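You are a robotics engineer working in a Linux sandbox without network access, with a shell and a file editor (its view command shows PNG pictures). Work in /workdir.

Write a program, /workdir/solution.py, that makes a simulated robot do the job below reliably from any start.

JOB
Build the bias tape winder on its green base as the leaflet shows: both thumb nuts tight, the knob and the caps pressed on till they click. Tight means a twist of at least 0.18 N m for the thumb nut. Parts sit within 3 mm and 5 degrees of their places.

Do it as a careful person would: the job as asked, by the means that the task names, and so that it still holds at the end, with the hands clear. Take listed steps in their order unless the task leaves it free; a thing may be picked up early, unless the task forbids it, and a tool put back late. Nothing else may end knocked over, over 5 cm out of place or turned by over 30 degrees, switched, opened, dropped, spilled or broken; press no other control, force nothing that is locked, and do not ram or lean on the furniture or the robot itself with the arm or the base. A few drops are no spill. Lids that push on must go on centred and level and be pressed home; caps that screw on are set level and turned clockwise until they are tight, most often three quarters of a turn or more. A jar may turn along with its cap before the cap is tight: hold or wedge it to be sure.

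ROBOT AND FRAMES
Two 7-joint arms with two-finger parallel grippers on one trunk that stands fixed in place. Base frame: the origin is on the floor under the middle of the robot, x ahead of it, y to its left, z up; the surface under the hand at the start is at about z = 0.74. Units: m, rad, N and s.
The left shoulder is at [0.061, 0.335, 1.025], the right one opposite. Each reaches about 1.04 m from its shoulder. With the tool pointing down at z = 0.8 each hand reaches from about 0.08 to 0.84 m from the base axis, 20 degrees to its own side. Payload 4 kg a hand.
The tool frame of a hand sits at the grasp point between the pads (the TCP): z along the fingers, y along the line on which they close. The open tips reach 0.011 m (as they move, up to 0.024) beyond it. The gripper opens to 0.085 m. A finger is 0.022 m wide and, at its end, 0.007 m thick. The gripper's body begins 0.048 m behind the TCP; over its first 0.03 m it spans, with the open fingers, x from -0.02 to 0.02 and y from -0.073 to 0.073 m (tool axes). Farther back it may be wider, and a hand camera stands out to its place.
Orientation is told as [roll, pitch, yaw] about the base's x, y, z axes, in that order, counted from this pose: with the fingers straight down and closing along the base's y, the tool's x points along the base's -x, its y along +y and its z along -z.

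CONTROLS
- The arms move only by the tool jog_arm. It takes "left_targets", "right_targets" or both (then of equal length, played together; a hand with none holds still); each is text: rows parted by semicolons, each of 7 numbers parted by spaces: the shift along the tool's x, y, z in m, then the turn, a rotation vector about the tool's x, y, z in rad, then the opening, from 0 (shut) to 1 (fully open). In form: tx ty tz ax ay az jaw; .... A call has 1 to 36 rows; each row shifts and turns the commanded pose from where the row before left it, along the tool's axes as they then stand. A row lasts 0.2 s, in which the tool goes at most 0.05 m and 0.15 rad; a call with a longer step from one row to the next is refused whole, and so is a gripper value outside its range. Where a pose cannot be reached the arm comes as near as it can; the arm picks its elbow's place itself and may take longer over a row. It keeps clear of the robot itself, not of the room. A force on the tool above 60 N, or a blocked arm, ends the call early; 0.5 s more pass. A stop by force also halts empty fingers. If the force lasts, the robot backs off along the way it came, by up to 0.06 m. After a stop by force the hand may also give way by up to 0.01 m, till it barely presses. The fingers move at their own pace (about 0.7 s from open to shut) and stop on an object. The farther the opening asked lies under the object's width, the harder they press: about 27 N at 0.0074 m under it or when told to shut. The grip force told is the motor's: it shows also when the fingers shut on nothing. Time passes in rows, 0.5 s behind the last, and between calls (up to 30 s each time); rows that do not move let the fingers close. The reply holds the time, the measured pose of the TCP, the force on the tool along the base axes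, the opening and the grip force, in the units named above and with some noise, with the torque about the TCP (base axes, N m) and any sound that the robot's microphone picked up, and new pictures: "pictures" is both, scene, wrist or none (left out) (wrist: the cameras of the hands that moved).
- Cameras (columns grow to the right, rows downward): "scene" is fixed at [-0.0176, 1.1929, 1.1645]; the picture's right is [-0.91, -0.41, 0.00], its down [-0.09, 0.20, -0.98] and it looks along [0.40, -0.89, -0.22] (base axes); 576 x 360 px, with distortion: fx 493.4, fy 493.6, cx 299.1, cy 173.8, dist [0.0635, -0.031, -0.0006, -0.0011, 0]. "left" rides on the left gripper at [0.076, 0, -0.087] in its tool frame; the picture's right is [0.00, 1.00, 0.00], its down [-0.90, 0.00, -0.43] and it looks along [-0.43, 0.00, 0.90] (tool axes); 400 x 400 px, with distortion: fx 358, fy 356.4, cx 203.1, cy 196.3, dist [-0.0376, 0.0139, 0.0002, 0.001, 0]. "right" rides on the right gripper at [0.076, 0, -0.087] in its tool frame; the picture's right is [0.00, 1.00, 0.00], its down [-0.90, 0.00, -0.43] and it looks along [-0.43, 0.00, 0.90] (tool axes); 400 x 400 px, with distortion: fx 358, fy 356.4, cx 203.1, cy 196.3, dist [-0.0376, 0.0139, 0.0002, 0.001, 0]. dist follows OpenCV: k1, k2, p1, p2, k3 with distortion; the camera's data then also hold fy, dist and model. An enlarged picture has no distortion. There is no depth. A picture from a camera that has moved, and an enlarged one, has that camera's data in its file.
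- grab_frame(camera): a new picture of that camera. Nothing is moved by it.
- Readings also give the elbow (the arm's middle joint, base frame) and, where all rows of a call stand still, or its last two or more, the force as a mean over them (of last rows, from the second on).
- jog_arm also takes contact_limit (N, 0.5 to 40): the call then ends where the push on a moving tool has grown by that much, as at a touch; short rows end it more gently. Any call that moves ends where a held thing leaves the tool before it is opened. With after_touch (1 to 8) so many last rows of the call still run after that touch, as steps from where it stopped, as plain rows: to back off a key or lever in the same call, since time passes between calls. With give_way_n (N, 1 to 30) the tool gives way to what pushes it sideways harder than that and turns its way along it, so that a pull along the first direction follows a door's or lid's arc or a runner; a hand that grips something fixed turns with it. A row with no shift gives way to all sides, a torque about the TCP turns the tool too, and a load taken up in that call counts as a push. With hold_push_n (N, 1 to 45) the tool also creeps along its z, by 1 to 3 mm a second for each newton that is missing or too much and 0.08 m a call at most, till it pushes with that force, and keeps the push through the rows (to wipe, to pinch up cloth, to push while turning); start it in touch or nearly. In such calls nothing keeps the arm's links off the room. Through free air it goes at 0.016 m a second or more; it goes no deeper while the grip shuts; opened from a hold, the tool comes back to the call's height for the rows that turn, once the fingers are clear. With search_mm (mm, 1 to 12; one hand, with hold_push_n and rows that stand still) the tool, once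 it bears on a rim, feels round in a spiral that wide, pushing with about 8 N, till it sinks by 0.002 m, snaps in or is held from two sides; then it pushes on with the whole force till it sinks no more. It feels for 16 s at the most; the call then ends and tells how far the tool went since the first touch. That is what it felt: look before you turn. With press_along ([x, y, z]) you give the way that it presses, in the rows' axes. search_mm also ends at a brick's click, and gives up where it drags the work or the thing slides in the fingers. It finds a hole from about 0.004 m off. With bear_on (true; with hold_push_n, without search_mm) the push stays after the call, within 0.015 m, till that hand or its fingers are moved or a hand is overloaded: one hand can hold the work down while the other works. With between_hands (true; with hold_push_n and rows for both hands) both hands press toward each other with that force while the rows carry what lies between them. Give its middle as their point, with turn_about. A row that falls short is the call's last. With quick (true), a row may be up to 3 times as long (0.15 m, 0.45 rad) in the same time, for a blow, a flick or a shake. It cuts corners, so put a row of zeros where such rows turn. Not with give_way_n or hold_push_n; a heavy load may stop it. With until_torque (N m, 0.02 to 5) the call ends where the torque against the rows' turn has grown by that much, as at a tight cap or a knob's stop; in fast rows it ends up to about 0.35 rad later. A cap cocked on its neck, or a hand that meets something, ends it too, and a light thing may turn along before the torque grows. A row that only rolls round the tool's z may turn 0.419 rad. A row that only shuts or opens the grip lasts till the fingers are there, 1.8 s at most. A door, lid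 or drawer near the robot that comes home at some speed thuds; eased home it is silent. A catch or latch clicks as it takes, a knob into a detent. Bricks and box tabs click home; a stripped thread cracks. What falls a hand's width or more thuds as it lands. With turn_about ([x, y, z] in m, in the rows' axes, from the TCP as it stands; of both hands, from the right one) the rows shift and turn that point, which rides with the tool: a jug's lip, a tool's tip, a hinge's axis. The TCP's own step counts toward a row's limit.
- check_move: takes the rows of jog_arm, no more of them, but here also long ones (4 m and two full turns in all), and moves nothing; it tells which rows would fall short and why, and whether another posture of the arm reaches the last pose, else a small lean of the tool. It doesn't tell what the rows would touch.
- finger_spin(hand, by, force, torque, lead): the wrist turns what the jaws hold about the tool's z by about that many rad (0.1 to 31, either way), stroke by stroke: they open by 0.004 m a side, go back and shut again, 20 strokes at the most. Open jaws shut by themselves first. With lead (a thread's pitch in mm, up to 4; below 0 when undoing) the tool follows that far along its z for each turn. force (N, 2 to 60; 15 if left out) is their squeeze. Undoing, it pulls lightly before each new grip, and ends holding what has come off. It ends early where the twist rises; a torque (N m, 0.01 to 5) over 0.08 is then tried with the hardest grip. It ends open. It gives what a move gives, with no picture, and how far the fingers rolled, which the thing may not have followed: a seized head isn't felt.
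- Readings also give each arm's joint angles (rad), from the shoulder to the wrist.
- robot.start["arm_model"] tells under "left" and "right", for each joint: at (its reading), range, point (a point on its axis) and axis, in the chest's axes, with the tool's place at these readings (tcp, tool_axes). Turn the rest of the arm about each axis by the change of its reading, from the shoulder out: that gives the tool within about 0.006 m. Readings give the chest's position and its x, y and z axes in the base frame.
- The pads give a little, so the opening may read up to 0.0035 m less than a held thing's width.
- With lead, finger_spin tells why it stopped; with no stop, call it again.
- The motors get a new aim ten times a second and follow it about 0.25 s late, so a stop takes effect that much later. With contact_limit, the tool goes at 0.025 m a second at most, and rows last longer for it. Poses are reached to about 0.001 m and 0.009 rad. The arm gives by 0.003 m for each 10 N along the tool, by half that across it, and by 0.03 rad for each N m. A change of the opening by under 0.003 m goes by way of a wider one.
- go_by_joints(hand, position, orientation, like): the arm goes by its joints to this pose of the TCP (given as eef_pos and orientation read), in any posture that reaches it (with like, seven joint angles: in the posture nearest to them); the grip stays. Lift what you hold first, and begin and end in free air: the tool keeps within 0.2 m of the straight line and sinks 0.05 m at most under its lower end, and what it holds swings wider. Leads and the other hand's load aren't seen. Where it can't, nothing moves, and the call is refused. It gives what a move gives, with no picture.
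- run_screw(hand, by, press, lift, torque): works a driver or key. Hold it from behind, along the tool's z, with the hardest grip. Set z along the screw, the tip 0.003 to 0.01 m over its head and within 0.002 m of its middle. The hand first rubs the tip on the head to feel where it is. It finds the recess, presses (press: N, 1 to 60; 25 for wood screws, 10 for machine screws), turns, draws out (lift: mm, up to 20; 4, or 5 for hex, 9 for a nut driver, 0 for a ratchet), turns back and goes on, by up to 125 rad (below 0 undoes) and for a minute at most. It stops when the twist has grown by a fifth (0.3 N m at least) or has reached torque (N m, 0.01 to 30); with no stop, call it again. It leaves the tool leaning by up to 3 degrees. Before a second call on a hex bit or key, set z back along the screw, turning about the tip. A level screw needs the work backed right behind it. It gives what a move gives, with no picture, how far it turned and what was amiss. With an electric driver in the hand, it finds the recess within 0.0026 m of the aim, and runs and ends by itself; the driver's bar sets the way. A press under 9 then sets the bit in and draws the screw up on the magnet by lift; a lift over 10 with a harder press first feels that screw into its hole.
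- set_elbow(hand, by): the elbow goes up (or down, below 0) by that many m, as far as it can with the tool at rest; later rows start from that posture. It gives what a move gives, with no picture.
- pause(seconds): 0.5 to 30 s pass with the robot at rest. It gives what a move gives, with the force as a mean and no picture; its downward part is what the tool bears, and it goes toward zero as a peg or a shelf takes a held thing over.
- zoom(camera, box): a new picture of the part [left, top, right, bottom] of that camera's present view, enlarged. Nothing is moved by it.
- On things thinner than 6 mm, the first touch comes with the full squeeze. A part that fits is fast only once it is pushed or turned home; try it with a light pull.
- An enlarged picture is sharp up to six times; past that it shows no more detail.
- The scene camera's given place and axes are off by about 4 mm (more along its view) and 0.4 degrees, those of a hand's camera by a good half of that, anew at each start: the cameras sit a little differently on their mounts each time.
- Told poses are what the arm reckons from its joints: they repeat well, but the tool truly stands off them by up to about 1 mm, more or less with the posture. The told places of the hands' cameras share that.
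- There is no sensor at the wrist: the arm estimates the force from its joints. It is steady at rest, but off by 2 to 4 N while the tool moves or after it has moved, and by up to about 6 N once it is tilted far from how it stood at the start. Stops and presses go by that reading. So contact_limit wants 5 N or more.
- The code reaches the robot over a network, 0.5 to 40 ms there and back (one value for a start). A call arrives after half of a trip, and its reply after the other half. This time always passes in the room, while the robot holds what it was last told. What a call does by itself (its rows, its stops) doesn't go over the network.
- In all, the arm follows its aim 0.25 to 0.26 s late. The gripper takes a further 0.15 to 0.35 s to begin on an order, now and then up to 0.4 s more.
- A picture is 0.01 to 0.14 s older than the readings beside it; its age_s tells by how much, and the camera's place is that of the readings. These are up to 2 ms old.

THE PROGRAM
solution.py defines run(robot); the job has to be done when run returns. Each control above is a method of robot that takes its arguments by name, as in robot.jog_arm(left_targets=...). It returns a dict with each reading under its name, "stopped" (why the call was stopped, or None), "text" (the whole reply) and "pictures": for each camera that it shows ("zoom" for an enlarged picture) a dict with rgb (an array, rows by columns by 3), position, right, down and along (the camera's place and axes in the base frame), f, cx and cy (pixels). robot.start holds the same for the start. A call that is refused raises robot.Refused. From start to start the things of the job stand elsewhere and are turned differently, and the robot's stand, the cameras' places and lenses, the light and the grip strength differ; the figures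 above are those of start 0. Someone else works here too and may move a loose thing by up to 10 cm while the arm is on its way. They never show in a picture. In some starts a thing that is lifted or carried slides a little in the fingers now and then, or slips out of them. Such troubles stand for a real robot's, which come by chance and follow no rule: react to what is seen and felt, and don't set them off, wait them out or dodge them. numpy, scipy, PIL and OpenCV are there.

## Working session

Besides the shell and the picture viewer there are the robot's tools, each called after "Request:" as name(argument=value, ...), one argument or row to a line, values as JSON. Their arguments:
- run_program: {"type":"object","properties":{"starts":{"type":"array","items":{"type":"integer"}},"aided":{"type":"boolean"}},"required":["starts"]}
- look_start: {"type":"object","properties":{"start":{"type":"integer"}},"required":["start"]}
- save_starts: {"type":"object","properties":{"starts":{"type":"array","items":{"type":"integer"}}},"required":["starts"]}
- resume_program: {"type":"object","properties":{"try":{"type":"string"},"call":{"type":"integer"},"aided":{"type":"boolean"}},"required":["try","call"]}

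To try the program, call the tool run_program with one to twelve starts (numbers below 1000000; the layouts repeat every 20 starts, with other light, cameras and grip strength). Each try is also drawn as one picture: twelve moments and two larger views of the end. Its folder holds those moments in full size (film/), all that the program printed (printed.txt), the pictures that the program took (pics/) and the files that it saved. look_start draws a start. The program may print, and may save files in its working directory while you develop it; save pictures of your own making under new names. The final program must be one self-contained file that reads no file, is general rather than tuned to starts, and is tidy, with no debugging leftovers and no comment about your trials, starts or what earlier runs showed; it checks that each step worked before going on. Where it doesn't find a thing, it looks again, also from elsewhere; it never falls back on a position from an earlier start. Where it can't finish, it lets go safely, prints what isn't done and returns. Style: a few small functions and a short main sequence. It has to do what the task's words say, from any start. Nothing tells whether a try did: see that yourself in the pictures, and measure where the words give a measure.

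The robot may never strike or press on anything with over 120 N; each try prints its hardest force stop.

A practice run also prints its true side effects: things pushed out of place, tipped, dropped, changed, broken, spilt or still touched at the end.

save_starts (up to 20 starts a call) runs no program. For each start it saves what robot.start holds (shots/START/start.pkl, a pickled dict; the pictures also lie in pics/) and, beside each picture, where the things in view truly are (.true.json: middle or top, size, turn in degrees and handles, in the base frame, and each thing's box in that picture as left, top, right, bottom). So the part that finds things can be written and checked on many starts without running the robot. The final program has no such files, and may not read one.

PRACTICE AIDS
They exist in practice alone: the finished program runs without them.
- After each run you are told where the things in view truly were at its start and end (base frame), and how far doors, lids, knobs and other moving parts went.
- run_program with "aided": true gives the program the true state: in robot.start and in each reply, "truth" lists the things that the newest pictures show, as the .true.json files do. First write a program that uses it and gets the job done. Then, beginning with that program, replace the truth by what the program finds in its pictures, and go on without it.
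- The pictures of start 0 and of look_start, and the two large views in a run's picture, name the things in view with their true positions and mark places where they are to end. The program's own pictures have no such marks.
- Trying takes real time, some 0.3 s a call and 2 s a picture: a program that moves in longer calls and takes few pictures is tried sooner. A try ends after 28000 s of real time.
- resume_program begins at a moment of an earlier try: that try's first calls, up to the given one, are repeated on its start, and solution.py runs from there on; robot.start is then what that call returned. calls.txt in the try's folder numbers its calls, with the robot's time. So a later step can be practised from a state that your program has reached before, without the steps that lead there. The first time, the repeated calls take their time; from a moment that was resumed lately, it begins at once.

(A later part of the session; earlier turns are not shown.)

Request:
run_program(
  starts=[0,1,2,4,5,6,7,8,9,10,11,13],
  aided=true,
)

```text
start 0: the program ran to its end; ended at 1624 s after 618 calls; force stops 0; side effects: none; picture: runs/015_start0/film.png
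truly, at the start (base frame, m): thrust collar middle [0.398, 0.368, 0.745], turned -70.0 degrees; thrust collar middle [0.737, 0.205, 0.745], turned -124.0 degrees; thrust collar middle [0.36, 0.06, 0.745], turned -48.0 degrees; large gear middle [0.463, 0.217, 0.762], turned 104.0 degrees; idler gear middle [0.637, 0.156, 0.751], turned 45.0 degrees; small gear middle [0.337, 0.358, 0.762], turned -146.0 degrees; bridge pillar middle [0.343, 0.264, 0.756], turned 44.0 degrees; bridge pillar middle [0.549, 0.171, 0.756], turned -128.0 degrees; bridge plate middle [0.613, -0.08, 0.744], turned 61.0 degrees; crank arm middle [0.353, -0.031, 0.756], turned 52.0 degrees; lower reel flange middle [0.663, -0.414, 0.748], turned -167.0 degrees; reel core middle [0.611, -0.294, 0.752], turned -103.0 degrees; upper reel flange middle [0.463, -0.312, 0.748], turned 12.0 degrees; guide roller middle [0.379, -0.307, 0.756], turned 17.0 degrees; thumb nut middle [0.322, 0.131, 0.748], turned -155.0 degrees; thumb nut middle [0.336, -0.149, 0.748], turned 147.0 degrees
truly, at the end (base frame, m): thrust collar middle [0.467, -0.043, 0.759], turned -159.0 degrees; thrust collar middle [0.467, -0.095, 0.759], turned -173.0 degrees; thrust collar middle [0.467, 0.033, 0.759], turned -64.0 degrees; large gear middle [0.467, 0.033, 0.787], turned 91.0 degrees; idler gear middle [0.467, -0.043, 0.775], turned 24.0 degrees; small gear middle [0.467, -0.095, 0.786], turned 2.0 degrees; bridge pillar middle [0.467, -0.177, 0.77], turned -27.0 degrees; bridge pillar middle [0.467, 0.108, 0.77], turned 143.0 degrees; bridge plate middle [0.467, -0.035, 0.791], turned -90.0 degrees; crank arm middle [0.467, 0.014, 0.813], turned -89.0 degrees; lower reel flange middle [0.467, -0.096,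 0.805], turned -88.0 degrees; reel core middle [0.467, -0.095, 0.813], turned -72.0 degrees; upper reel flange middle [0.467, -0.095, 0.834], turned 40.0 degrees; guide roller middle [0.423, -0.142, 0.81], turned 43.0 degrees; thumb nut middle [0.467, 0.108, 0.803], turned 122.0 degrees; crank knob middle [0.468, -0.012, 0.827], turned -154.0 degrees
a part has slipped out of the left hand; looking for it
a part has slipped out of the left hand; looking for it
a part has slipped out of the left hand; looking for it
the bridge pillar is not where it was; looking for it
a part has slipped out of the left hand; looking for it
the winder is built

start 1: the program ran to its end; ended at 1359 s after 542 calls; force stops 0; side effects: none; picture: runs/015_start1/film.png
truly, at the start (base frame, m): thrust collar middle [0.571, 0.299, 0.745], turned 136.0 degrees; thrust collar middle [0.532, 0.356, 0.745], turned -104.0 degrees; thrust collar middle [0.511, 0.309, 0.745], turned -58.0 degrees; large gear middle [0.414, 0.181, 0.762], turned 73.0 degrees; idler gear middle [0.564, 0.182, 0.751], turned -3.0 degrees; small gear middle [0.311, 0.221, 0.762], turned 8.0 degrees; bridge pillar middle [0.398, 0.31, 0.756], turned -42.0 degrees; bridge pillar middle [0.647, 0.132, 0.756], turned 133.0 degrees; bridge plate middle [0.605, -0.059, 0.744], turned -90.0 degrees; crank arm middle [0.347, -0.076, 0.756], turned 157.0 degrees; lower reel flange middle [0.375, -0.28, 0.748], turned 24.0 degrees; reel core middle [0.535, -0.349, 0.752], turned -11.0 degrees; upper reel flange middle [0.643, -0.42, 0.748], turned 153.0 degrees; guide roller middle [0.584, -0.325, 0.756], turned -178.0 degrees; thumb nut middle [0.325, 0.03, 0.748], turned -131.0 degrees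; thumb nut middle [0.543, 0.101, 0.748], turned -77.0 degrees
truly, at the end (base frame, m): thrust collar middle [0.467, 0.033, 0.759], turned 104.0 degrees; thrust collar middle [0.467, -0.096, 0.759], turned -150.0 degrees; thrust collar middle [0.467, -0.043, 0.759], turned -88.0 degrees; large gear middle [0.467, 0.033, 0.787], turned 90.0 degrees; idler gear middle [0.467, -0.044, 0.775], turned -24.0 degrees; small gear middle [0.467, -0.095, 0.786], turned 89.0 degrees; bridge pillar middle [0.467, -0.177, 0.77], turned -69.0 degrees; bridge pillar middle [0.467, 0.108, 0.77], turned 134.0 degrees; bridge plate middle [0.467, -0.035, 0.791], turned -90.0 degrees; crank arm middle [0.467, 0.014, 0.813], turned -90.0 degrees; lower reel flange middle [0.467, -0.094, 0.805], turned 89.0 degrees; reel core middle [0.467, -0.095, 0.813], turned 19.0 degrees; upper reel flange middle [0.467, -0.095, 0.834], turned -161.0 degrees; guide roller middle [0.423, -0.142, 0.81], turned 165.0 degrees; thumb nut middle [0.467, -0.177, 0.803], turned 159.0 degrees; thumb nut middle [0.467, 0.108, 0.803], turned -97.0 degrees
a part has slipped out of the right hand; looking for it
the winder is built

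start 2: the program ran to its end; ended at 932 s after 255 calls; force stops 0; side effects: none; picture: runs/015_start2/film.png
truly, at the start (base frame, m): thrust collar middle [0.4, 0.09, 0.745], turned 52.0 degrees; thrust collar middle [0.478, 0.33, 0.745], turned -95.0 degrees; thrust collar middle [0.406, 0.453, 0.745], turned -145.0 degrees; large gear middle [0.613, 0.286, 0.762], turned -160.0 degrees; idler gear middle [0.827, 0.445, 0.751], turned 113.0 degrees; small gear middle [0.449, 0.396, 0.762], turned 11.0 degrees; bridge pillar middle [0.598, 0.43, 0.756], turned 59.0 degrees; bridge pillar middle [0.581, 0.366, 0.756], turned 87.0 degrees; bridge plate middle [0.709, 0.121, 0.744], turned -91.0 degrees; crank arm middle [0.403, 0.249, 0.756], turned 1.0 degrees; lower reel flange middle [0.401, -0.273, 0.748], turned -121.0 degrees; reel core middle [0.539, -0.326, 0.752], turned -95.0 degrees; upper reel flange middle [0.727, -0.193, 0.748], turned -1.0 degrees; guide roller middle [0.632, -0.3, 0.756], turned 52.0 degrees; thumb nut middle [0.447, -0.037, 0.748], turned 83.0 degrees; thumb nut middle [0.521, -0.18, 0.748], turned -165.0 degrees
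truly, at the end (base frame, m): thrust collar middle [0.567, 0.133, 0.759], turned 67.0 degrees; thrust collar middle [0.567, 0.057, 0.759], turned -94.0 degrees; thrust collar middle [0.567, 0.005, 0.759], turned 145.0 degrees; large gear middle [0.567, 0.133, 0.786], turned -180.0 degrees; idler gear middle [0.567, 0.057, 0.775], turned 40.0 degrees; small gear middle [0.567, 0.005, 0.786], turned 1.0 degrees; bridge pillar middle [0.567, -0.077, 0.77], turned 14.0 degrees; bridge pillar middle [0.567, 0.208, 0.77], turned 76.0 degrees; bridge plate middle [0.567, 0.066, 0.791], turned -90.0 degrees; crank arm middle [0.403, 0.249, 0.756], turned 1.0 degrees; lower reel flange middle [0.401, -0.273, 0.748], turned -121.0 degrees; reel core middle [0.539, -0.326, 0.752], turned -95.0 degrees; upper reel flange middle [0.727, -0.193, 0.748], turned -1.0 degrees; guide roller middle [0.632, -0.3, 0.756], turned 52.0 degrees; thumb nut middle [0.567, 0.208, 0.803], turned 101.0 degrees; thumb nut middle [0.521, -0.18, 0.748], turned -165.0 degrees
giving up: a thumb nut does not get tight
not done: thumb nut, thumb nut, guide roller, crank arm, lower reel flange, knob, reel core, upper reel flange, cap, cap

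start 4: the program ran to its end; ended at 1250 s after 515 calls; force stops 0; side effects: none; picture: runs/015_start4/film.png
truly, at the start (base frame, m): thrust collar middle [0.464, 0.483, 0.745], turned -110.0 degrees; thrust collar middle [0.36, 0.491, 0.745], turned 32.0 degrees; thrust collar middle [0.516, 0.463, 0.745], turned 30.0 degrees; large gear middle [0.493, 0.33, 0.762], turned 88.0 degrees; idler gear middle [0.668, 0.215, 0.751], turned 89.0 degrees; small gear middle [0.407, 0.203, 0.762], turned -109.0 degrees; bridge pillar middle [0.404, 0.274, 0.756], turned 179.0 degrees; bridge pillar middle [0.687, 0.344, 0.756], turned 73.0 degrees; bridge plate middle [0.716, -0.203, 0.744], turned 89.0 degrees; crank arm middle [0.412, 0.027, 0.756], turned 104.0 degrees; lower reel flange middle [0.46, -0.215, 0.748], turned -91.0 degrees; reel core middle [0.653, 0.036, 0.752], turned -167.0 degrees; upper reel flange middle [0.622, -0.235, 0.748], turned -83.0 degrees; guide roller middle [0.466, -0.123, 0.756], turned 30.0 degrees; thumb nut middle [0.364, 0.135, 0.748], turned 26.0 degrees; thumb nut middle [0.359, -0.068, 0.748], turned -35.0 degrees
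truly, at the end (base frame, m): thrust collar middle [0.517, 0.057, 0.759], turned -154.0 degrees; thrust collar middle [0.517, 0.133, 0.759], turned -17.0 degrees; large gear middle [0.517, 0.133, 0.787], turned 91.0 degrees; idler gear middle [0.517, 0.057, 0.775], turned 73.0 degrees; small gear middle [0.517, 0.005, 0.786], turned -90.0 degrees; bridge pillar middle [0.517, -0.077, 0.77], turned 149.0 degrees; bridge pillar middle [0.517, 0.208, 0.77], turned 60.0 degrees; bridge plate middle [0.517, 0.066, 0.791], turned -90.0 degrees; crank arm middle [0.517, 0.114, 0.813], turned -89.0 degrees; lower reel flange middle [0.517, 0.005, 0.805], turned -90.0 degrees; reel core middle [0.517, 0.005, 0.813], turned -179.0 degrees; upper reel flange middle [0.517, 0.005, 0.834], turned -53.0 degrees; guide roller middle [0.473, -0.042, 0.81], turned 119.0 degrees; thumb nut middle [0.517, 0.208, 0.803], turned 12.0 degrees; crank knob middle [0.518, 0.088, 0.827], turned -95.0 degrees; axle cap middle [0.517, 0.005, 0.851], turned -149.0 degrees
a part has slipped out of the left hand; looking for it
a part has slipped out of the left hand; looking for it
the winder is built

start 5: the program ran to its end; ended at 992 s after 423 calls; force stops 0; side effects: none; picture: runs/015_start5/film.png
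truly, at the start (base frame, m): thrust collar middle [0.26, 0.012, 0.745], turned 104.0 degrees; thrust collar middle [0.231, 0.128, 0.745], turned 88.0 degrees; thrust collar middle [0.276, -0.064, 0.745], turned 85.0 degrees; large gear middle [0.367, 0.143, 0.762], turned -105.0 degrees; idler gear middle [0.51, 0.155, 0.751], turned -138.0 degrees; small gear middle [0.626, 0.22, 0.762], turned 161.0 degrees; bridge pillar middle [0.286, 0.104, 0.756], turned 86.0 degrees; bridge pillar middle [0.398, 0.303, 0.756], turned -156.0 degrees; bridge plate middle [0.608, -0.035, 0.744], turned -89.0 degrees; crank arm middle [0.259, -0.144, 0.756], turned -80.0 degrees; lower reel flange middle [0.476, -0.493, 0.748], turned 150.0 degrees; reel core middle [0.465, -0.327, 0.752], turned 162.0 degrees; upper reel flange middle [0.338, -0.336, 0.748], turned 180.0 degrees; guide roller middle [0.31, -0.192, 0.756], turned 25.0 degrees; thumb nut middle [0.332, -0.054, 0.748], turned -98.0 degrees; thumb nut middle [0.518, -0.062, 0.748], turned 151.0 degrees
truly, at the end (base frame, m): thrust collar middle [0.417, -0.145, 0.759], turned 116.0 degrees; large gear middle [0.417, -0.017, 0.787], turned -89.0 degrees; idler gear middle [0.417, -0.093, 0.775], turned -172.0 degrees; small gear middle [0.417, -0.145, 0.786], turned 90.0 degrees; bridge pillar middle [0.417, 0.058, 0.77], turned 75.0 degrees; bridge pillar middle [0.417, -0.227, 0.77], turned 157.0 degrees; bridge plate middle [0.417, -0.084, 0.791], turned -90.0 degrees; crank arm middle [0.418, -0.036, 0.813], turned -89.0 degrees; lower reel flange middle [0.417, -0.145, 0.805], turned -180.0 degrees; reel core middle [0.417, -0.144, 0.813], turned -166.0 degrees; upper reel flange middle [0.417, -0.145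, 0.834], turned -165.0 degrees; guide roller middle [0.373, -0.192, 0.81], turned 71.0 degrees; thumb nut middle [0.417, -0.227, 0.803], turned -128.0 degrees; thumb nut middle [0.417, 0.058, 0.803], turned -173.0 degrees; crank knob middle [0.418, -0.062, 0.827], turned -48.0 degrees; axle cap middle [0.417, -0.017, 0.819], turned -92.0 degrees
the winder is built

start 6: the program ran to its end; ended at 1035 s after 434 calls; force stops 0; side effects: none; picture: runs/015_start6/film.png
truly, at the start (base frame, m): thrust collar middle [0.493, 0.452, 0.745], turned -18.0 degrees; thrust collar middle [0.436, 0.365, 0.745], turned 143.0 degrees; thrust collar middle [0.374, 0.137, 0.745], turned -171.0 degrees; large gear middle [0.42, 0.22, 0.762], turned 101.0 degrees; idler gear middle [0.647, 0.264, 0.751], turned -102.0 degrees; small gear middle [0.572, 0.37, 0.762], turned -37.0 degrees; bridge pillar middle [0.754, 0.29, 0.756], turned 111.0 degrees; bridge pillar middle [0.512, 0.238, 0.756], turned 52.0 degrees; bridge plate middle [0.648, -0.019, 0.744], turned -87.0 degrees; crank arm middle [0.341, -0.081, 0.756], turned 138.0 degrees; lower reel flange middle [0.476, -0.243, 0.748], turned -92.0 degrees; reel core middle [0.497, -0.341, 0.752], turned 24.0 degrees; upper reel flange middle [0.678, -0.333, 0.748], turned 37.0 degrees; guide roller middle [0.569, -0.203, 0.756], turned 41.0 degrees; thumb nut middle [0.368, 0.423, 0.748], turned -6.0 degrees; thumb nut middle [0.393, 0.083, 0.748], turned -79.0 degrees
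truly, at the end (base frame, m): thrust collar middle [0.517, 0.007, 0.759], turned -62.0 degrees; thrust collar middle [0.517, -0.045, 0.759], turned 116.0 degrees; thrust collar middle [0.517, 0.083, 0.759], turned 177.0 degrees; large gear middle [0.517, 0.083, 0.787], turned 91.0 degrees; idler gear middle [0.517, 0.007, 0.775], turned -138.0 degrees; small gear middle [0.517, -0.045, 0.786], turned -91.0 degrees; bridge pillar middle [0.517, -0.127, 0.77], turned 65.0 degrees; bridge pillar middle [0.517, 0.158, 0.77], turned 45.0 degrees; bridge plate middle [0.517, 0.015, 0.791], turned -90.0 degrees; crank arm middle [0.518, 0.064, 0.813], turned -89.0 degrees; lower reel flange middle [0.517, -0.045, 0.805], turned -91.0 degrees; reel core middle [0.518, -0.045, 0.813], turned 53.0 degrees; upper reel flange middle [0.517, -0.045, 0.834], turned 65.0 degrees; guide roller middle [0.473, -0.092, 0.81], turned 57.0 degrees; thumb nut middle [0.517, -0.127, 0.803], turned -33.0 degrees; thumb nut middle [0.517, 0.158, 0.803], turned -100.0 degrees
the winder is built

start 7: the program ran to its end; ended at 1031 s after 438 calls; force stops 0; side effects: none; picture: runs/015_start7/film.png
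truly, at the start (base frame, m): thrust collar middle [0.395, 0.438, 0.745], turned 162.0 degrees; thrust collar middle [0.314, 0.5, 0.745], turned -164.0 degrees; thrust collar middle [0.341, 0.291, 0.745], turned 29.0 degrees; large gear middle [0.441, 0.329, 0.762], turned 99.0 degrees; idler gear middle [0.649, 0.424, 0.751], turned -106.0 degrees; small gear middle [0.542, 0.382, 0.762], turned -180.0 degrees; bridge pillar middle [0.574, 0.291, 0.756], turned -149.0 degrees; bridge pillar middle [0.563, 0.106, 0.756], turned 168.0 degrees; bridge plate middle [0.662, 0.061, 0.744], turned 83.0 degrees; crank arm middle [0.355, 0.035, 0.756], turned -3.0 degrees; lower reel flange middle [0.377, -0.26, 0.748], turned -25.0 degrees; reel core middle [0.501, -0.155, 0.752], turned 103.0 degrees; upper reel flange middle [0.626, -0.175, 0.748], turned -159.0 degrees; guide roller middle [0.522, -0.312, 0.756], turned -35.0 degrees; thumb nut middle [0.351, 0.356, 0.748], turned 145.0 degrees; thumb nut middle [0.56, -0.007, 0.748], turned 76.0 degrees
truly, at the end (base frame, m): thrust collar middle [0.467, 0.183, 0.759], turned 119.0 degrees; thrust collar middle [0.467, 0.107, 0.759], turned -149.0 degrees; thrust collar middle [0.467, 0.055, 0.759], turned 8.0 degrees; large gear middle [0.467, 0.183, 0.787], turned 90.0 degrees; idler gear middle [0.467, 0.107, 0.775], turned -139.0 degrees; small gear middle [0.467, 0.055, 0.786], turned 178.0 degrees; bridge pillar middle [0.467, 0.258, 0.77], turned -164.0 degrees; bridge pillar middle [0.467, -0.027, 0.77], turned -158.0 degrees; bridge plate middle [0.466, 0.116, 0.791], turned -90.0 degrees; crank arm middle [0.467, 0.164, 0.813], turned -90.0 degrees; lower reel flange middle [0.467, 0.055, 0.805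], turned -2.0 degrees; reel core middle [0.467, 0.054, 0.813], turned 107.0 degrees; upper reel flange middle [0.467, 0.055, 0.834], turned -129.0 degrees; guide roller middle [0.423, 0.008, 0.81], turned -34.0 degrees; thumb nut middle [0.467, -0.027, 0.803], turned 104.0 degrees; thumb nut middle [0.467, 0.258, 0.803], turned 69.0 degrees
the winder is built

start 8: the program ran to its end; ended at 997 s after 435 calls; force stops 0; side effects: none; picture: runs/015_start8/film.png
truly, at the start (base frame, m): thrust collar middle [0.74, 0.428, 0.745], turned 149.0 degrees; thrust collar middle [0.489, 0.366, 0.745], turned 44.0 degrees; thrust collar middle [0.728, 0.089, 0.745], turned -4.0 degrees; large gear middle [0.483, 0.282, 0.762], turned 85.0 degrees; idler gear middle [0.833, 0.305, 0.751], turned 47.0 degrees; small gear middle [0.579, 0.31, 0.762], turned -53.0 degrees; bridge pillar middle [0.537, 0.443, 0.756], turned 178.0 degrees; bridge pillar middle [0.679, 0.267, 0.756], turned -50.0 degrees; bridge plate middle [0.667, 0.002, 0.744], turned -94.0 degrees; crank arm middle [0.432, -0.051, 0.756], turned -149.0 degrees; lower reel flange middle [0.493, -0.362, 0.748], turned 13.0 degrees; reel core middle [0.815, -0.355, 0.752], turned -63.0 degrees; upper reel flange middle [0.76, -0.164, 0.748], turned 92.0 degrees; guide roller middle [0.69, -0.251, 0.756], turned 39.0 degrees; thumb nut middle [0.648, 0.388, 0.748], turned 160.0 degrees; thumb nut middle [0.432, 0.12, 0.748], turned 63.0 degrees
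truly, at the end (base frame, m): thrust collar middle [0.567, 0.083, 0.759], turned 15.0 degrees; thrust collar middle [0.567, -0.045, 0.759], turned -31.0 degrees; large gear middle [0.567, 0.083, 0.787], turned 90.0 degrees; idler gear middle [0.567, 0.007, 0.775], turned -7.0 degrees; small gear middle [0.567, -0.045, 0.786], turned -91.0 degrees; bridge pillar middle [0.567, -0.127, 0.77], turned 164.0 degrees; bridge pillar middle [0.567, 0.158, 0.77], turned -67.0 degrees; bridge plate middle [0.568, 0.016, 0.791], turned -90.0 degrees; crank arm middle [0.568, 0.064, 0.813], turned -90.0 degrees; lower reel flange middle [0.567, -0.045, 0.805], turned 89.0 degrees; reel core middle [0.568, -0.045, 0.813], turned -15.0 degrees; upper reel flange middle [0.567, -0.045, 0.834], turned 104.0 degrees; guide roller middle [0.523, -0.092, 0.81], turned 54.0 degrees; thumb nut middle [0.567, 0.158, 0.803], turned 110.0 degrees; thumb nut middle [0.567, -0.127, 0.803], turned 12.0 degrees; crank knob middle [0.568, 0.038, 0.827], turned -170.0 degrees
the winder is built

start 9: the program ran to its end; ended at 1030 s after 409 calls; force stops 0; side effects: none; picture: runs/015_start9/film.png
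truly, at the start (base frame, m): thrust collar middle [0.713, 0.406, 0.745], turned 82.0 degrees; thrust collar middle [0.561, 0.369, 0.745], turned 136.0 degrees; thrust collar middle [0.467, 0.39, 0.745], turned 155.0 degrees; large gear middle [0.441, 0.278, 0.762], turned -77.0 degrees; idler gear middle [0.58, 0.275, 0.751], turned 54.0 degrees; small gear middle [0.395, 0.402, 0.762], turned 138.0 degrees; bridge pillar middle [0.312, 0.101, 0.756], turned 3.0 degrees; bridge pillar middle [0.467, 0.438, 0.756], turned 16.0 degrees; bridge plate middle [0.653, 0.013, 0.744], turned -99.0 degrees; crank arm middle [0.371, 0.011, 0.756], turned 115.0 degrees; lower reel flange middle [0.488, -0.227, 0.748], turned -102.0 degrees; reel core middle [0.468, -0.347, 0.752], turned -14.0 degrees; upper reel flange middle [0.672, -0.361, 0.748], turned 33.0 degrees; guide roller middle [0.702, -0.247, 0.756], turned -63.0 degrees; thumb nut middle [0.337, 0.291, 0.748], turned -28.0 degrees; thumb nut middle [0.359, 0.124, 0.748], turned -92.0 degrees
truly, at the end (base frame, m): thrust collar middle [0.467, 0.007, 0.759], turned 34.0 degrees; thrust collar middle [0.467, 0.083, 0.759], turned 107.0 degrees; thrust collar middle [0.467, -0.045, 0.759], turned 134.0 degrees; large gear middle [0.467, 0.083, 0.787], turned -89.0 degrees; idler gear middle [0.467, 0.007, 0.775], turned 24.0 degrees; small gear middle [0.467, -0.045, 0.786], turned 92.0 degrees; bridge pillar middle [0.467, -0.127, 0.77], turned 34.0 degrees; bridge pillar middle [0.467, 0.158, 0.77], turned -4.0 degrees; bridge plate middle [0.467, 0.016, 0.791], turned -90.0 degrees; crank arm middle [0.468, 0.064, 0.813], turned -88.0 degrees; lower reel flange middle [0.468, -0.045, 0.805], turned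 -88.0 degrees; reel core middle [0.468, -0.045, 0.813], turned 18.0 degrees; upper reel flange middle [0.467, -0.045, 0.834], turned 77.0 degrees; guide roller middle [0.423, -0.092, 0.81], turned -32.0 degrees; thumb nut middle [0.467, -0.127, 0.803], turned -81.0 degrees; thumb nut middle [0.467, 0.158, 0.803], turned -116.0 degrees
the winder is built

start 10: the program ran to its end; ended at 1291 s after 555 calls; force stops 0; side effects: none; picture: runs/015_start10/film.png
truly, at the start (base frame, m): thrust collar middle [0.346, 0.29, 0.745], turned 179.0 degrees; thrust collar middle [0.616, -0.119, 0.745], turned 60.0 degrees; thrust collar middle [0.385, 0.282, 0.745], turned 60.0 degrees; large gear middle [0.553, 0.163, 0.762], turned 141.0 degrees; idler gear middle [0.685, 0.168, 0.751], turned -55.0 degrees; small gear middle [0.442, 0.289, 0.762], turned -95.0 degrees; bridge pillar middle [0.346, 0.095, 0.756], turned -25.0 degrees; bridge pillar middle [0.506, 0.26, 0.756], turned -48.0 degrees; bridge plate middle [0.686, -0.077, 0.744], turned -90.0 degrees; crank arm middle [0.41, -0.084, 0.756], turned -11.0 degrees; lower reel flange middle [0.43, -0.383, 0.748], turned 86.0 degrees; reel core middle [0.41, -0.513, 0.752], turned 71.0 degrees; upper reel flange middle [0.573, -0.388, 0.748], turned -122.0 degrees; guide roller middle [0.557, -0.282, 0.756], turned 159.0 degrees; thumb nut middle [0.425, -0.142, 0.748], turned -2.0 degrees; thumb nut middle [0.406, 0.102, 0.748], turned -67.0 degrees
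truly, at the end (base frame, m): thrust collar middle [0.517, -0.093, 0.759], turned 120.0 degrees; thrust collar middle [0.517, -0.145, 0.759], turned 13.0 degrees; large gear middle [0.517, -0.017, 0.787], turned 90.0 degrees; idler gear middle [0.517, -0.093, 0.775], turned -74.0 degrees; small gear middle [0.517, -0.145, 0.786], turned -180.0 degrees; bridge pillar middle [0.517, -0.227, 0.77], turned 64.0 degrees; bridge pillar middle [0.517, 0.058, 0.77], turned -75.0 degrees; bridge plate middle [0.517, -0.084, 0.791], turned -90.0 degrees; crank arm middle [0.517, -0.036, 0.813], turned -90.0 degrees; lower reel flange middle [0.517, -0.145, 0.805], turned 90.0 degrees; reel core middle [0.518, -0.145, 0.813], turned 117.0 degrees; upper reel flange middle [0.517, -0.145, 0.834], turned -90.0 degrees; guide roller middle [0.473, -0.192, 0.81], turned -130.0 degrees; thumb nut middle [0.517, 0.058, 0.803], turned -106.0 degrees; crank knob middle [0.517, -0.062, 0.827], turned -1.0 degrees; axle cap middle [0.517, -0.145, 0.851], turned 97.0 degrees
the idler gear does not show in its place; looking for it
the bridge pillar is not where it was; looking for it
a part has slipped out of the right hand; looking for it
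the winder is built

start 11: the program ran to its end; ended at 976 s after 409 calls; force stops 0; side effects: none; picture: runs/015_start11/film.png
truly, at the start (base frame, m): thrust collar middle [0.4, 0.266, 0.745], turned -16.0 degrees; thrust collar middle [0.45, 0.477, 0.745], turned 161.0 degrees; thrust collar middle [0.655, 0.413, 0.745], turned -169.0 degrees; large gear middle [0.424, 0.365, 0.762], turned 159.0 degrees; idler gear middle [0.757, 0.376, 0.751], turned 92.0 degrees; small gear middle [0.61, 0.215, 0.762], turned 74.0 degrees; bridge pillar middle [0.337, 0.221, 0.756], turned 128.0 degrees; bridge pillar middle [0.642, 0.303, 0.756], turned -9.0 degrees; bridge plate middle [0.706, 0.077, 0.744], turned 102.0 degrees; crank arm middle [0.421, 0.125, 0.756], turned 87.0 degrees; lower reel flange middle [0.463, -0.155, 0.748], turned 42.0 degrees; reel core middle [0.46, -0.277, 0.752], turned 105.0 degrees; upper reel flange middle [0.617, -0.266, 0.748], turned 70.0 degrees; guide roller middle [0.683, -0.154, 0.756], turned -155.0 degrees; thumb nut middle [0.617, 0.116, 0.748], turned 176.0 degrees; thumb nut middle [0.592, -0.009, 0.748], turned -177.0 degrees
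truly, at the end (base frame, m): thrust collar middle [0.517, 0.005, 0.759], turned -40.0 degrees; thrust collar middle [0.517, 0.057, 0.759], turned 118.0 degrees; thrust collar middle [0.517, 0.133, 0.759], turned 164.0 degrees; large gear middle [0.517, 0.133, 0.787], turned 91.0 degrees; idler gear middle [0.517, 0.057, 0.775], turned 41.0 degrees; small gear middle [0.517, 0.005, 0.786], turned 90.0 degrees; bridge pillar middle [0.517, -0.077, 0.77], turned 94.0 degrees; bridge pillar middle [0.517, 0.208, 0.77], turned -20.0 degrees; bridge plate middle [0.517, 0.066, 0.791], turned -90.0 degrees; crank arm middle [0.518, 0.114, 0.813], turned -89.0 degrees; lower reel flange middle [0.518, 0.005, 0.805], turned 90.0 degrees; reel core middle [0.518, 0.005, 0.813], turned 135.0 degrees; upper reel flange middle [0.517, 0.005, 0.834], turned 100.0 degrees; guide roller middle [0.473, -0.042, 0.81], turned -138.0 degrees; thumb nut middle [0.517, 0.208, 0.803], turned 148.0 degrees; thumb nut middle [0.517, -0.077, 0.803], turned 157.0 degrees
the winder is built

start 13: the program ran to its end; ended at 1565 s after 647 calls; force stops 0; side effects: none; picture: runs/015_start13/film.png
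truly, at the start (base frame, m): thrust collar middle [0.725, 0.267, 0.745], turned -108.0 degrees; thrust collar middle [0.527, 0.221, 0.745], turned 51.0 degrees; thrust collar middle [0.388, 0.328, 0.745], turned -9.0 degrees; large gear middle [0.42, 0.206, 0.762], turned -105.0 degrees; idler gear middle [0.503, 0.314, 0.751], turned -90.0 degrees; small gear middle [0.418, 0.399, 0.762], turned 66.0 degrees; bridge pillar middle [0.657, 0.264, 0.756], turned -133.0 degrees; bridge pillar middle [0.643, 0.182, 0.756], turned 81.0 degrees; bridge plate middle [0.648, -0.026, 0.744], turned 75.0 degrees; crank arm middle [0.399, -0.048, 0.756], turned -179.0 degrees; lower reel flange middle [0.381, -0.35, 0.748], turned -103.0 degrees; reel core middle [0.51, -0.386, 0.752], turned 139.0 degrees; upper reel flange middle [0.646, -0.277, 0.748], turned -90.0 degrees; guide roller middle [0.573, -0.221, 0.756], turned -59.0 degrees; thumb nut middle [0.39, 0.033, 0.748], turned -96.0 degrees; thumb nut middle [0.378, -0.231, 0.748], turned -143.0 degrees
truly, at the end (base frame, m): thrust collar middle [0.517, 0.007, 0.759], turned -140.0 degrees; thrust collar middle [0.517, 0.083, 0.759], turned 36.0 degrees; large gear middle [0.517, 0.083, 0.787], turned -89.0 degrees; idler gear middle [0.517, 0.007, 0.775], turned -123.0 degrees; small gear middle [0.517, -0.045, 0.786], turned -1.0 degrees; bridge pillar middle [0.517, 0.158, 0.77], turned -149.0 degrees; bridge pillar middle [0.517, -0.127, 0.77], turned 50.0 degrees; bridge plate middle [0.517, 0.015, 0.791], turned -90.0 degrees; upper reel flange middle [0.517, -0.045, 0.834], turned -61.0 degrees; guide roller middle [0.473, -0.092, 0.81], turned -43.0 degrees; thumb nut middle [0.517, 0.158, 0.803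], turned 62.0 degrees; axle cap middle [0.517, -0.045, 0.851], turned -151.0 degrees; red tape gun middle [0.541, 0.581, 0.769], turned 10.0 degrees
a part has slipped out of the right hand; looking for it
solution.py:1308: UserWarning: Gimbal lock detected. Setting third angle to zero since it is not possible to uniquely determine all angles.
  attempt(bench, plan_detour(bench.arms, bench.things, parts[plans.index(None)]), None)
a part has slipped out of the left hand; looking for it
the cap is not where it was; looking for it
the winder is built
```

```bash
cd /workdir; grep -n "===== 9" -A60 runs/015_start2/trace.txt | cut -c1-420
```

```text
79: 181  400.2 ===== 9 thumb nut real 788
80- 181  400.2   state
81- 181  400.2   plan left 0.78 leans [0. 0.] drop 0 at [447.7 -36.6 740.    0.   -0.    0.4] to [-142.6    0.    41.     0.     0.   135. ]
82- 185  409.8   fit 43 inspect l agr 0.64 d [ 0.2 -0.1  0.   0.  -0.  -0.1] err [ 0.1 -0.8  0. ] tilt 0
83- 189  419.0   fit 44 check_hold l agr 0.68 d [-0.2 -0.   0.7  0.  -0.6 -0.1] err [ 0.3 -0.3  1. ] tilt 0
84- 191  423.6   > jog_arm {'contact_limit': 9} z 828.1 F [0.0, 0.4, 0.4] T [-0.02, -0.02, -0.01] gap 27.20 17.70 stopped in row 9 (left hand): CONTACT
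85- 192  425.0   > jog_arm {'contact_limit': 9} z 827.9 F [-0.6, 0.8, 1.5] T [0.0, -0.01, 0.03] gap 27.20 18.80 stopped in row 4 (left hand): CONTACT
86- 192  425.0   sunk short 7.30 F [-0.6  0.8  1.5] gap 27.20 18.80
87- 195  428.0   fit 45 inspect l agr 0.65 d [ 0.1  0.3  0.2 -0.1  0.1 -1.3] err [-0.4 -0.3  1.2] tilt 0
88- 195  428.0 mounted thumb nut [-143.1   -0.1   49.2    0.    -0.1  133.8]
89- 200  438.7   sunk short 0.38 F [1.1 1.2 0.9] gap 38.40 0.00
90- 219  557.5   > finger_spin {'hand': 'left', 'by': 6, 'force': 50, 'torque': 0.3, 'lead': 1.25} z 821.3 F [-0.5, 0.4, 0.4] T [0.05, -0.05, -0.1] gap 41.90 0.00 fingers rolled: 6.004 | strokes: 3
91- 220  583.2   > finger_spin {'hand': 'left', 'by': 6, 'force': 50, 'torque': 0.3, 'lead': 1.25} z 820.8 F [-0.1, -1.1, 1.1] T [0.16, 0.22, 0.09] gap 42.20 0.00 fingers rolled: 6.004 | strokes: 3
92- 221  625.5   > finger_spin {'hand': 'left', 'by': 6, 'force': 50, 'torque': 0.3, 'lead': 1.25} z 821.6 F [1.5, -0.1, -0.5] T [0.11, 0.34, 0.02] gap 41.60 0.10 fingers rolled: 6.004 | strokes: 4
93- 224  628.3   fit 46 inspect l agr 0.66 d [-0.   0.2  0.  -0.1  0.   0.1] err [0.5 0.2 0. ] tilt 0
94- 229  643.7   sunk short 1.05 F [-1.  0.  1.] gap 38.70 0.00
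95- 230  671.8   > finger_spin {'hand': 'left', 'by': 6, 'force': 50, 'torque': 0.3, 'lead': 1.25} z 825.0 F [0.2, 1.3, 0.1] T [-0.21, -0.12, 0.02] gap 41.90 0.10 fingers rolled: 6.004 | strokes: 3
96- 231  697.5   > finger_spin {'hand': 'left', 'by': 6, 'force': 50, 'torque': 0.3, 'lead': 1.25} z 825.1 F [-0.4, 0.1, -0.3] T [0.11, 0.03, -0.01] gap 41.90 0.00 fingers rolled: 6.004 | strokes: 3
97- 232  750.5   > finger_spin {'hand': 'left', 'by': 6, 'force': 50, 'torque': 0.3, 'lead': 1.25} z 825.4 F [1.2, -0.9, 0.1] T [0.05, 0.28, 0.02] gap 41.90 0.00 fingers rolled: 6.004 | strokes: 6
98- 235  753.5   fit 47 inspect l agr 0.65 d [ 0.1 -0.2 -0.3  0.1  0.1 -0.2] err [-0.2  0.4  1.7] tilt 0
99- 240  768.8   sunk short 1.18 F [0.8 0.5 1.4] gap 38.70 0.00
100- 245  822.8   > finger_spin {'hand': 'left', 'by': 6, 'force': 50, 'torque': 0.3, 'lead': 1.25} z 823.8 F [0.5, -1.4, 0.2] T [0.25, 0.05, -0.05] gap 41.90 0.10 fingers rolled: 6.004 | strokes: 4
101- 246  857.5   > finger_spin {'hand': 'left', 'by': 6, 'force': 50, 'torque': 0.3, 'lead': 1.25} z 823.7 F [0.5, -0.6, -0.3] T [0.05, 0.14, 0.02] gap 42.20 0.00 fingers rolled: 6.004 | strokes: 5
102- 247  921.8   > finger_spin {'hand': 'left', 'by': 6, 'force': 50, 'torque': 0.3, 'lead': 1.25} z 823.9 F [-0.9, -0.5, 0.8] T [0.14, -0.16, -0.06] gap 42.20 0.00 fingers rolled: 6.004 | strokes: 6
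103- 250  924.7   fit 48 inspect l agr 0.64 d [ 0.1  0.1 -0.2 -0.   0.1 -0.9] err [-0.4  0.1  0.8] tilt 0
104- 250  924.7 !! giving up: a thumb nut does not get tight
105- 250  924.7 !! not done: thumb nut, thumb nut, guide roller, crank arm, lower reel flange, knob, reel core, upper reel flange, cap, cap
```

```bash
cd /workdir && for s in 0; do echo "### $s"; grep -E "=====|!!|locate|DETOUR|left the tool|plan|REFUSED" runs/015_start$s/trace.txt | cut -c1-300; done
```

```text
### 0
  46   80.9 ===== 0 thrust collar real 374
  46   80.9   plan right 0.25 leans [0. 0.] drop 0 at [359.7  59.6 740.   -0.    0.    0.4] to [-67.8   0.    0.    0.    0.   75. ]
  60  136.4 ===== 1 thrust collar real 423
  60  136.4   plan left 1.01 leans [0. 0.] drop 0 at [398.1 367.8 740.   -0.    0.   -0.2] to [ 8.1  0.   0.   0.   0.  45. ]
  69  155.5   > jog_arm {} z 815.6 F [-3.0, 2.3, 0.6] T [-0.21, -0.46, 0.1] gap 10.30 0.00 stopped in row 8 (left hand): the held thing left the tool; the commanded pose is now the measured one
  69  155.5 !! a part has slipped out of the left hand; looking for it
  83  175.7   locate 17 thrust collar from [445. 298. 759.] at [452. 313. 753.] tilt 102 agr [0.08 0.04 0.11] err [ 43.4 -45.    8.4] tilt 0
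  98  207.7   locate 21 thrust collar from [409. 358. 745.] at [409. 358. 746.] tilt 0 agr [0.61 0.72 0.88] err [ 0.1 -0.5  1.4] tilt 0
  98  207.7   plan left 0.71 leans [0. 0.] drop 0 at [409.1 357.5 741.4  -0.    0.   -1.2] to [ 8.1  0.   0.   0.   0.  45. ]
 105  229.0   > jog_arm {} z 828.6 F [-3.3, -0.7, 0.6] T [0.2, -0.4, 0.08] gap 9.20 0.10 stopped in row 10 (left hand): the held thing left the tool; the commanded pose is now the measured one
 105  229.0 !! a part has slipped out of the left hand; looking for it
 119  249.2   locate 25 thrust collar from [462. 265. 759.] at [461. 253. 743.] tilt 89 agr [0.21 0.23 0.34] err [ 31.9 -76.4  -1.5] tilt 0
 134  282.1   locate 29 thrust collar from [429. 329. 745.] at [429. 329. 746.] tilt 0 agr [0.65 0.67 0.87] err [-0.2 -0.   1.4] tilt 0
 134  282.1   plan left 0.60 leans [0. 0.] drop 0 at [428.8 329.  741.4  -0.    0.   -1.5] to [ 8.1  0.   0.   0.   0.  45. ]
 147  316.7 ===== 2 thrust collar real 687
 147  316.7   plan left 1.31 leans [0.2 0.2] drop 28 at [736.8 205.  740.   -0.    0.   -0. ] to [60.1  0.   0.   0.   0.  45. ]
 161  350.3 ===== 3 large gear real 727
 161  350.3   plan left 0.09 leans [0. 0.] drop 0 at [462.9 217.  740.    0.    0.   13.8] to [-67.8   0.   10.    0.    0.   90. ]
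 174  379.1 ===== 4 idler gear real 768
 178  385.6   plan left 0.13 leans [0. 0.] drop 0 at [637.  156.  740.   -0.    0.    4.2] to [ 8.1  0.  10.   0.   0.  73.8]
 191  415.4 ===== 5 small gear real 820
 195  421.9   plan left 1.24 leans [0.2 0.2] drop 0 at [337.4 357.9 740.    0.   -0.   33.7] to [60.1  0.  10.   0.   0.   0.8]
 202  442.8   > jog_arm {} z 885.5 F [-3.6, -1.5, 1.3] T [0.38, -0.26, -0.01] gap 13.60 0.00 stopped in row 28 (left hand): the held thing left the tool; the commanded pose is now the measured one
 202  442.8 !! a part has slipped out of the left hand; looking for it
 216  462.2   locate 47 small gear from [487.  49. 777.] at [494.  49. 752.] tilt 38 agr [0.15 0.12 0.3 ] err [ -53.  -245.8   -9.6] tilt 0
 231  518.5   locate 51 small gear from [551. 289. 755.] at [547. 295. 764.] tilt 0 agr [0.68 0.71 0.72] err [ 0.  -0.4  1.8] tilt 0
 235  545.7   plan left 0.56 leans [0. 0.] drop 0 at [547.  294.6 741.3  -0.    0.  -19.8] to [60.1  0.  10.   0.   0.   0.8]
 249  581.2 ===== 6 bridge pillar real 1108
 249  581.2   plan left 0.11 leans [0. 0.] drop 0 at [548.3 170.5 740.    0.    0.   -0.2] to [-142.6    0.     0.     0.     0.    90. ]
 253  589.9 !! the bridge pillar is not where it was; looking for it
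 267  609.0   locate 59 bridge pillar from [548. 170. 756.] at [540. 146. 802.] tilt 87 agr [0.03 0.1  0.38] err [-6.3 43.9 45.7] tilt 0
 282  643.6   locate 63 bridge pillar from [545. 101. 757.] at [545. 102. 758.] tilt 0 agr [0.79 0.74 0.92] err [-0.8 -0.3  1.6] tilt 0
 282  643.6   plan left 0.20 leans [0. 0.] drop 0 at [545.3 101.7 741.1   0.   -0.    2.3] to [-142.6    0.     0.     0.     0.     0. ]
 306  698.8 ===== 7 bridge pillar real 1281
 306  698.8   plan right 0.52 leans [0. 0.] drop 0 at [342.1 263.3 740.   -0.    0.   -0.8] to [142.2   0.    0.    0.    0.   15. ]
 321  737.8 ===== 8 bridge plate real 1325
 321  737.8   plan right 0.39 leans [0. 0.] drop 0 at [613.5 -78.9 740.    0.    0.   60.6] to [ 0.  0. 33.  0.  0.  0.]
 338  775.4 ===== 9 thumb nut real 1381
 338  775.4   plan right 0.60 leans [0. 0.] drop 0 at [321. 131. 740.  -0.  -0.   5.] to [-142.6    0.    41.     0.     0.    75. ]
 381 1023.1 ===== 10 thumb nut real 1710
 381 1023.1   plan left 1.13 leans [0. 0.] drop 0 at [ 335.4 -148.8  740.     0.     0.    -0.9] to [142.2   0.   41.    0.    0.  120. ]
 422 1169.8 ===== 11 guide roller real 1876
 422 1169.8   plan right 1.14 leans [0. 0.] drop 0 at [ 379.  -307.2  740.     0.    -0.     4.7] to [107.1 -44.   41.    0.    0.  120. ]
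 437 1200.9 ===== 12 crank arm real 1916
 441 1207.7   plan left 1.28 leans [0. 0.] drop 0 at [340.8 -45.7 740.    0.    0.   51.9] to [-67.8   0.   43.    0.    0.   -0. ]
 450 1231.5   > jog_arm {} z 816.6 F [-1.3, 1.2, 2.6] T [-0.04, -0.33, 0.18] gap 23.50 0.00 stopped in row 8 (left hand): the held thing left the tool; the commanded pose is now the measured one
 450 1231.5 !! a part has slipped out of the left hand; looking for it
 466 1257.0   locate 91 crank arm from [383. -28. 771.] at [396. -26. 798.] tilt 83 agr [0.07 0.52 0.13] err [53.4 12.7 41.9] tilt 0
 481 1315.8   locate 95 crank arm from [343. -38. 757.] at [343. -39. 757.] tilt 0 agr [0.76 0.76 0.75] err [-0.2  0.3  1.3] tilt 0
 485 1350.5   plan left 1.26 leans [0. 0.] drop 0 at [329.6 -51.6 740.8   0.    0.   44.5] to [-67.8   0.   43.    0.    0.   -0. ]
 501 1386.6 ===== 13 lower reel flange real 2194
 505 1393.5   plan right 0.59 leans [0. 0.] drop 0 at [ 663.1 -413.2  740.    -0.     0.    14.7] to [  60.1    0.    43.     0.     0.  -178.7]
 520 1430.9 ===== 14 knob real 2255
 524 1437.5   plan left 1.05 leans [0. 0.] drop 0 at [ 332.  -295.   740.     0.     0.     3.5] to [-23.4   0.7  56.5   0.    0.  120.7]
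 545 1480.3 ===== 15 reel core real 2366
 545 1480.3   plan right 0.44 leans [0. 0.] drop 0 at [ 611.3 -293.4  740.    -0.    -0.    -2.3] to [ 60.1   0.   46.5   0.    0.  120. ]
 560 1513.0 ===== 16 upper reel flange real 2414
 560 1513.0   plan right 0.85 leans [0. 0.] drop 0 at [ 463.  -312.1  740.    -0.     0.     0.4] to [ 60.1   0.   71.5   0.    0.  120. ]
 573 1539.7 ===== 17 cap real 2451
 573 1539.7   plan right 1.04 leans [0. 0.] drop 0 at [ 490.8 -410.7  740.     0.     0.     3.5] to [-67.8   0.   57.    0.    0.  150. ]
 592 1577.5 ===== 18 cap real 2502
 592 1577.5   plan left 0.81 leans [0. 0.] drop 0 at [ 365.4 -251.8  740.     0.    -0.    -0.6] to [ 60.1   0.   89.    0.    0.  105. ]
 613 1615.3 !! the winder is built
```

```bash
cd /workdir && for s in 0 1 4 5 6 7 8 9 10 11 13; do echo "### $s"; awk '/===== 9 /,/===== 11 /' runs/015_start$s/trace.txt | grep -E "finger_spin|sunk short [4-9]|heard" | sed -e "s/{'hand': //" -e "s/'by'.*1.25}//" | cut -c1-330; done
```

```text
### 0
 349  800.3   sunk short 8.10 F [-2.6  1.2  2.5] gap 27.50 24.40
 376  950.3   > finger_spin 'right',  z 819.0 F [-1.9, -0.3, 2.3] T [-0.13, -0.37, -0.01] gap 40.70 0.00 fingers rolled: 6.004 | strokes: 5
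 377 1007.5   > finger_spin 'right',  z 818.5 F [-1.2, 0.5, 1.6] T [-0.2, -0.18, -0.15] gap 42.00 0.10 fingers rolled: 6.004 | strokes: 6
 378 1020.2   > finger_spin 'right',  z 818.6 F [-0.9, -0.3, 3.0] T [-0.07, -0.27, -0.04] gap 41.10 0.10 fingers rolled: 0.035 | strokes: 2 | stopped: the twist at the wrist rose to the torque asked for
 394 1053.4   sunk short 8.60 F [-2.6 -0.5  3. ] gap 27.90 24.20
 419 1166.9   > finger_spin 'left',  z 822.8 F [-1.1, -0.6, 2.5] T [0.14, -0.09, 0.12] gap 41.60 0.10 fingers rolled: 0.367 | strokes: 2 | stopped: the twist at the wrist rose to the torque asked for
### 1
 327  791.9   sunk short 7.44 F [-3.1 -0.5  1.6] gap 26.90 22.50
 354  909.0   > finger_spin 'left',  z 820.9 F [1.3, -0.7, 1.3] T [0.0, 0.17, 0.23] gap 41.20 0.10 fingers rolled: 0.035 | strokes: 2 | stopped: the twist at the wrist rose to the torque asked for
 368  934.3   sunk short 8.36 F [ 0.5 -0.9  0.9] gap 28.10 25.60
 395 1077.2   > finger_spin 'left',  z 820.9 F [-0.6, -1.2, 0.0] T [-0.06, -0.09, 0.22] gap 41.20 0.20 fingers rolled: 5.236 | strokes: 4 | stopped: the twist at the wrist rose to the torque asked for
### 4
 289  671.7   sunk short 7.34 F [0.4 0.7 1.5] gap 27.60 33.60
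 316  788.0   > finger_spin 'left',  z 820.7 F [0.8, 0.4, -0.3] T [-0.07, 0.02, 0.16] gap 41.20 0.00 fingers rolled: 0.785 | strokes: 2 | stopped: the twist at the wrist rose to the torque asked for
 330  818.4   sunk short 8.01 F [0. 1. 1.] gap 28.00 32.10
 359  946.7   > finger_spin 'left',  z 820.9 F [0.4, 0.2, 0.6] T [-0.04, 0.01, 0.02] gap 42.00 0.00 fingers rolled: 0.035 | strokes: 2 | stopped: the twist at the wrist rose to the torque asked for
### 5
 211  462.5   sunk short 8.08 F [-0.6  2.1 -0.6] gap 28.10 37.80
 236  565.6   > finger_spin 'left',  z 821.4 F [-1.0, 1.5, -1.2] T [-0.16, -0.14, 0.0] gap 40.80 0.00 fingers rolled: 0.209 | strokes: 2 | stopped: the twist at the wrist rose to the torque asked for
 250  590.8   sunk short 8.66 F [-0.1  0.8 -0.2] gap 26.80 34.20
 279  724.3   > finger_spin 'left',  z 820.7 F [0.1, 1.7, -2.0] T [-0.16, 0.04, -0.12] gap 42.00 0.10 fingers rolled: 0.035 | strokes: 2 | stopped: the twist at the wrist rose to the torque asked for
### 6
 215  469.2   sunk short 8.44 F [-1.  -0.9 -0.8] gap 27.70 26.60
 242  584.4   > finger_spin 'left',  z 821.6 F [0.5, -0.1, 0.6] T [-0.15, 0.04, 0.41] gap 41.30 0.00 fingers rolled: 0.192 | strokes: 2 | stopped: the twist at the wrist rose to the torque asked for
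 257  615.1   sunk short 8.33 F [-0.6  1.3  2.3] gap 27.70 27.60
 286  748.5   > finger_spin 'left',  z 821.2 F [0.5, 0.9, 1.5] T [-0.17, 0.13, 0.08] gap 41.90 0.10 fingers rolled: 0.297 | strokes: 2 | stopped: the twist at the wrist rose to the torque asked for
### 7
 207  444.5   sunk short 7.95 F [0.8 0.6 2.4] gap 27.90 34.80
 234  555.2   > finger_spin 'left',  z 821.5 F [0.8, 0.1, 0.8] T [0.14, 0.21, -0.07] gap 42.00 0.00 fingers rolled: 0.035 | strokes: 2 | stopped: the twist at the wrist rose to the torque asked for
 247  599.3   > finger_spin 'left',  z 824.6 F [1.1, 0.0, 0.5] T [0.14, 0.27, -0.15] gap 42.40 0.10 fingers rolled: 0.035 | strokes: 2 | stopped: the twist at the wrist rose to the torque asked for
 261  627.2   sunk short 8.21 F [ 0.2 -0.4  2.7] gap 27.50 36.20
 288  742.0   > finger_spin 'left',  z 820.8 F [1.5, -0.4, 0.7] T [0.22, 0.26, -0.02] gap 40.70 0.10 fingers rolled: 0.017 | strokes: 2 | stopped: the twist at the wrist rose to the torque asked for
### 8
 227  472.9   sunk short 8.85 F [1.6 0.2 1.4] gap 27.60 35.70
 252  578.2   > finger_spin 'left',  z 821.7 F [-0.1, -0.6, 1.2] T [0.03, 0.07, -0.12] gap 41.10 0.00 fingers rolled: 0.192 | strokes: 2 | stopped: the twist at the wrist rose to the torque asked for
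 268  611.5   sunk short 8.40 F [0.8 0.3 1.6] gap 28.10 39.00
 293  725.4   > finger_spin 'right',  z 821.6 F [-0.4, 1.6, 2.3] T [-0.16, -0.12, 0.14] gap 41.10 0.00 fingers rolled: 0.192 | strokes: 2 | stopped: the twist at the wrist rose to the torque asked for
### 9
 192  430.7   sunk short 7.87 F [ 0.8 -0.6 -1. ] gap 27.60 19.30
 219  582.5   > finger_spin 'left',  z 820.1 F [-0.2, 0.8, 0.5] T [-0.07, -0.06, -0.27] gap 41.20 0.10 fingers rolled: 5.498 | strokes: 7 | stopped: the twist at the wrist rose to the torque asked for
 235  617.8   sunk short 8.22 F [ 1.4 -0.4 -1.3] gap 28.00 20.50
 262  738.6   > finger_spin 'right',  z 821.0 F [0.9, 0.9, 0.1] T [-0.15, 0.03, -0.01] gap 42.40 0.00 fingers rolled: 0.314 | strokes: 2 | stopped: the twist at the wrist rose to the torque asked for
### 10
 347  777.0   sunk short 8.05 F [-0.3 -1.1  0.3] gap 27.60 36.90
 372  889.0   > finger_spin 'right',  z 820.4 F [0.3, -0.8, -0.9] T [-0.04, -0.13, 0.12] gap 40.80 0.00 fingers rolled: 0.192 | strokes: 2 | stopped: the twist at the wrist rose to the torque asked for
 386  913.8   sunk short 8.05 F [-1.5 -1.1  1.7] gap 27.60 35.10
 411 1020.2   > finger_spin 'right',  z 822.8 F [-0.6, -1.1, -0.7] T [-0.05, -0.3, 0.04] gap 41.20 0.00 fingers rolled: 0.035 | strokes: 2 | stopped: the twist at the wrist rose to the torque asked for
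### 11
 198  450.1   sunk short 7.65 F [-1.7 -3.1 -0.1] gap 27.30 23.20
 225  564.7   > finger_spin 'left',  z 822.3 F [-1.7, -3.0, 1.4] T [0.39, -0.21, -0.05] gap 42.30 0.10 fingers rolled: 0.297 | strokes: 2 | stopped: the twist at the wrist rose to the torque asked for
 239  589.1   sunk short 8.58 F [-4.1 -1.9  1.7] gap 28.00 25.30
 264  697.4   > finger_spin 'left',  z 822.2 F [-2.2, -1.4, 1.3] T [0.17, -0.28, -0.3] gap 41.60 0.10 fingers rolled: 0.192 | strokes: 2 | stopped: the twist at the wrist rose to the torque asked for
### 13
 315  748.5   sunk short 7.90 F [-1.1  0.5  1. ] gap 28.00 31.90
 340  855.0   > finger_spin 'left',  z 820.6 F [-0.4, 0.8, 0.7] T [-0.32, 0.12, 0.09] gap 41.20 0.10 fingers rolled: 0.192 | strokes: 2 | stopped: the twist at the wrist rose to the torque asked for
 443 1113.4   sunk short 8.65 F [-0.1 -0.6  1. ] gap 27.60 29.90
 468 1217.9   > finger_spin 'right',  z 821.2 F [-0.9, -0.4, -1.2] T [-0.03, -0.21, -0.06] gap 41.20 0.00 fingers rolled: 0.192 | strokes: 2 | stopped: the twist at the wrist rose to the torque asked for
```

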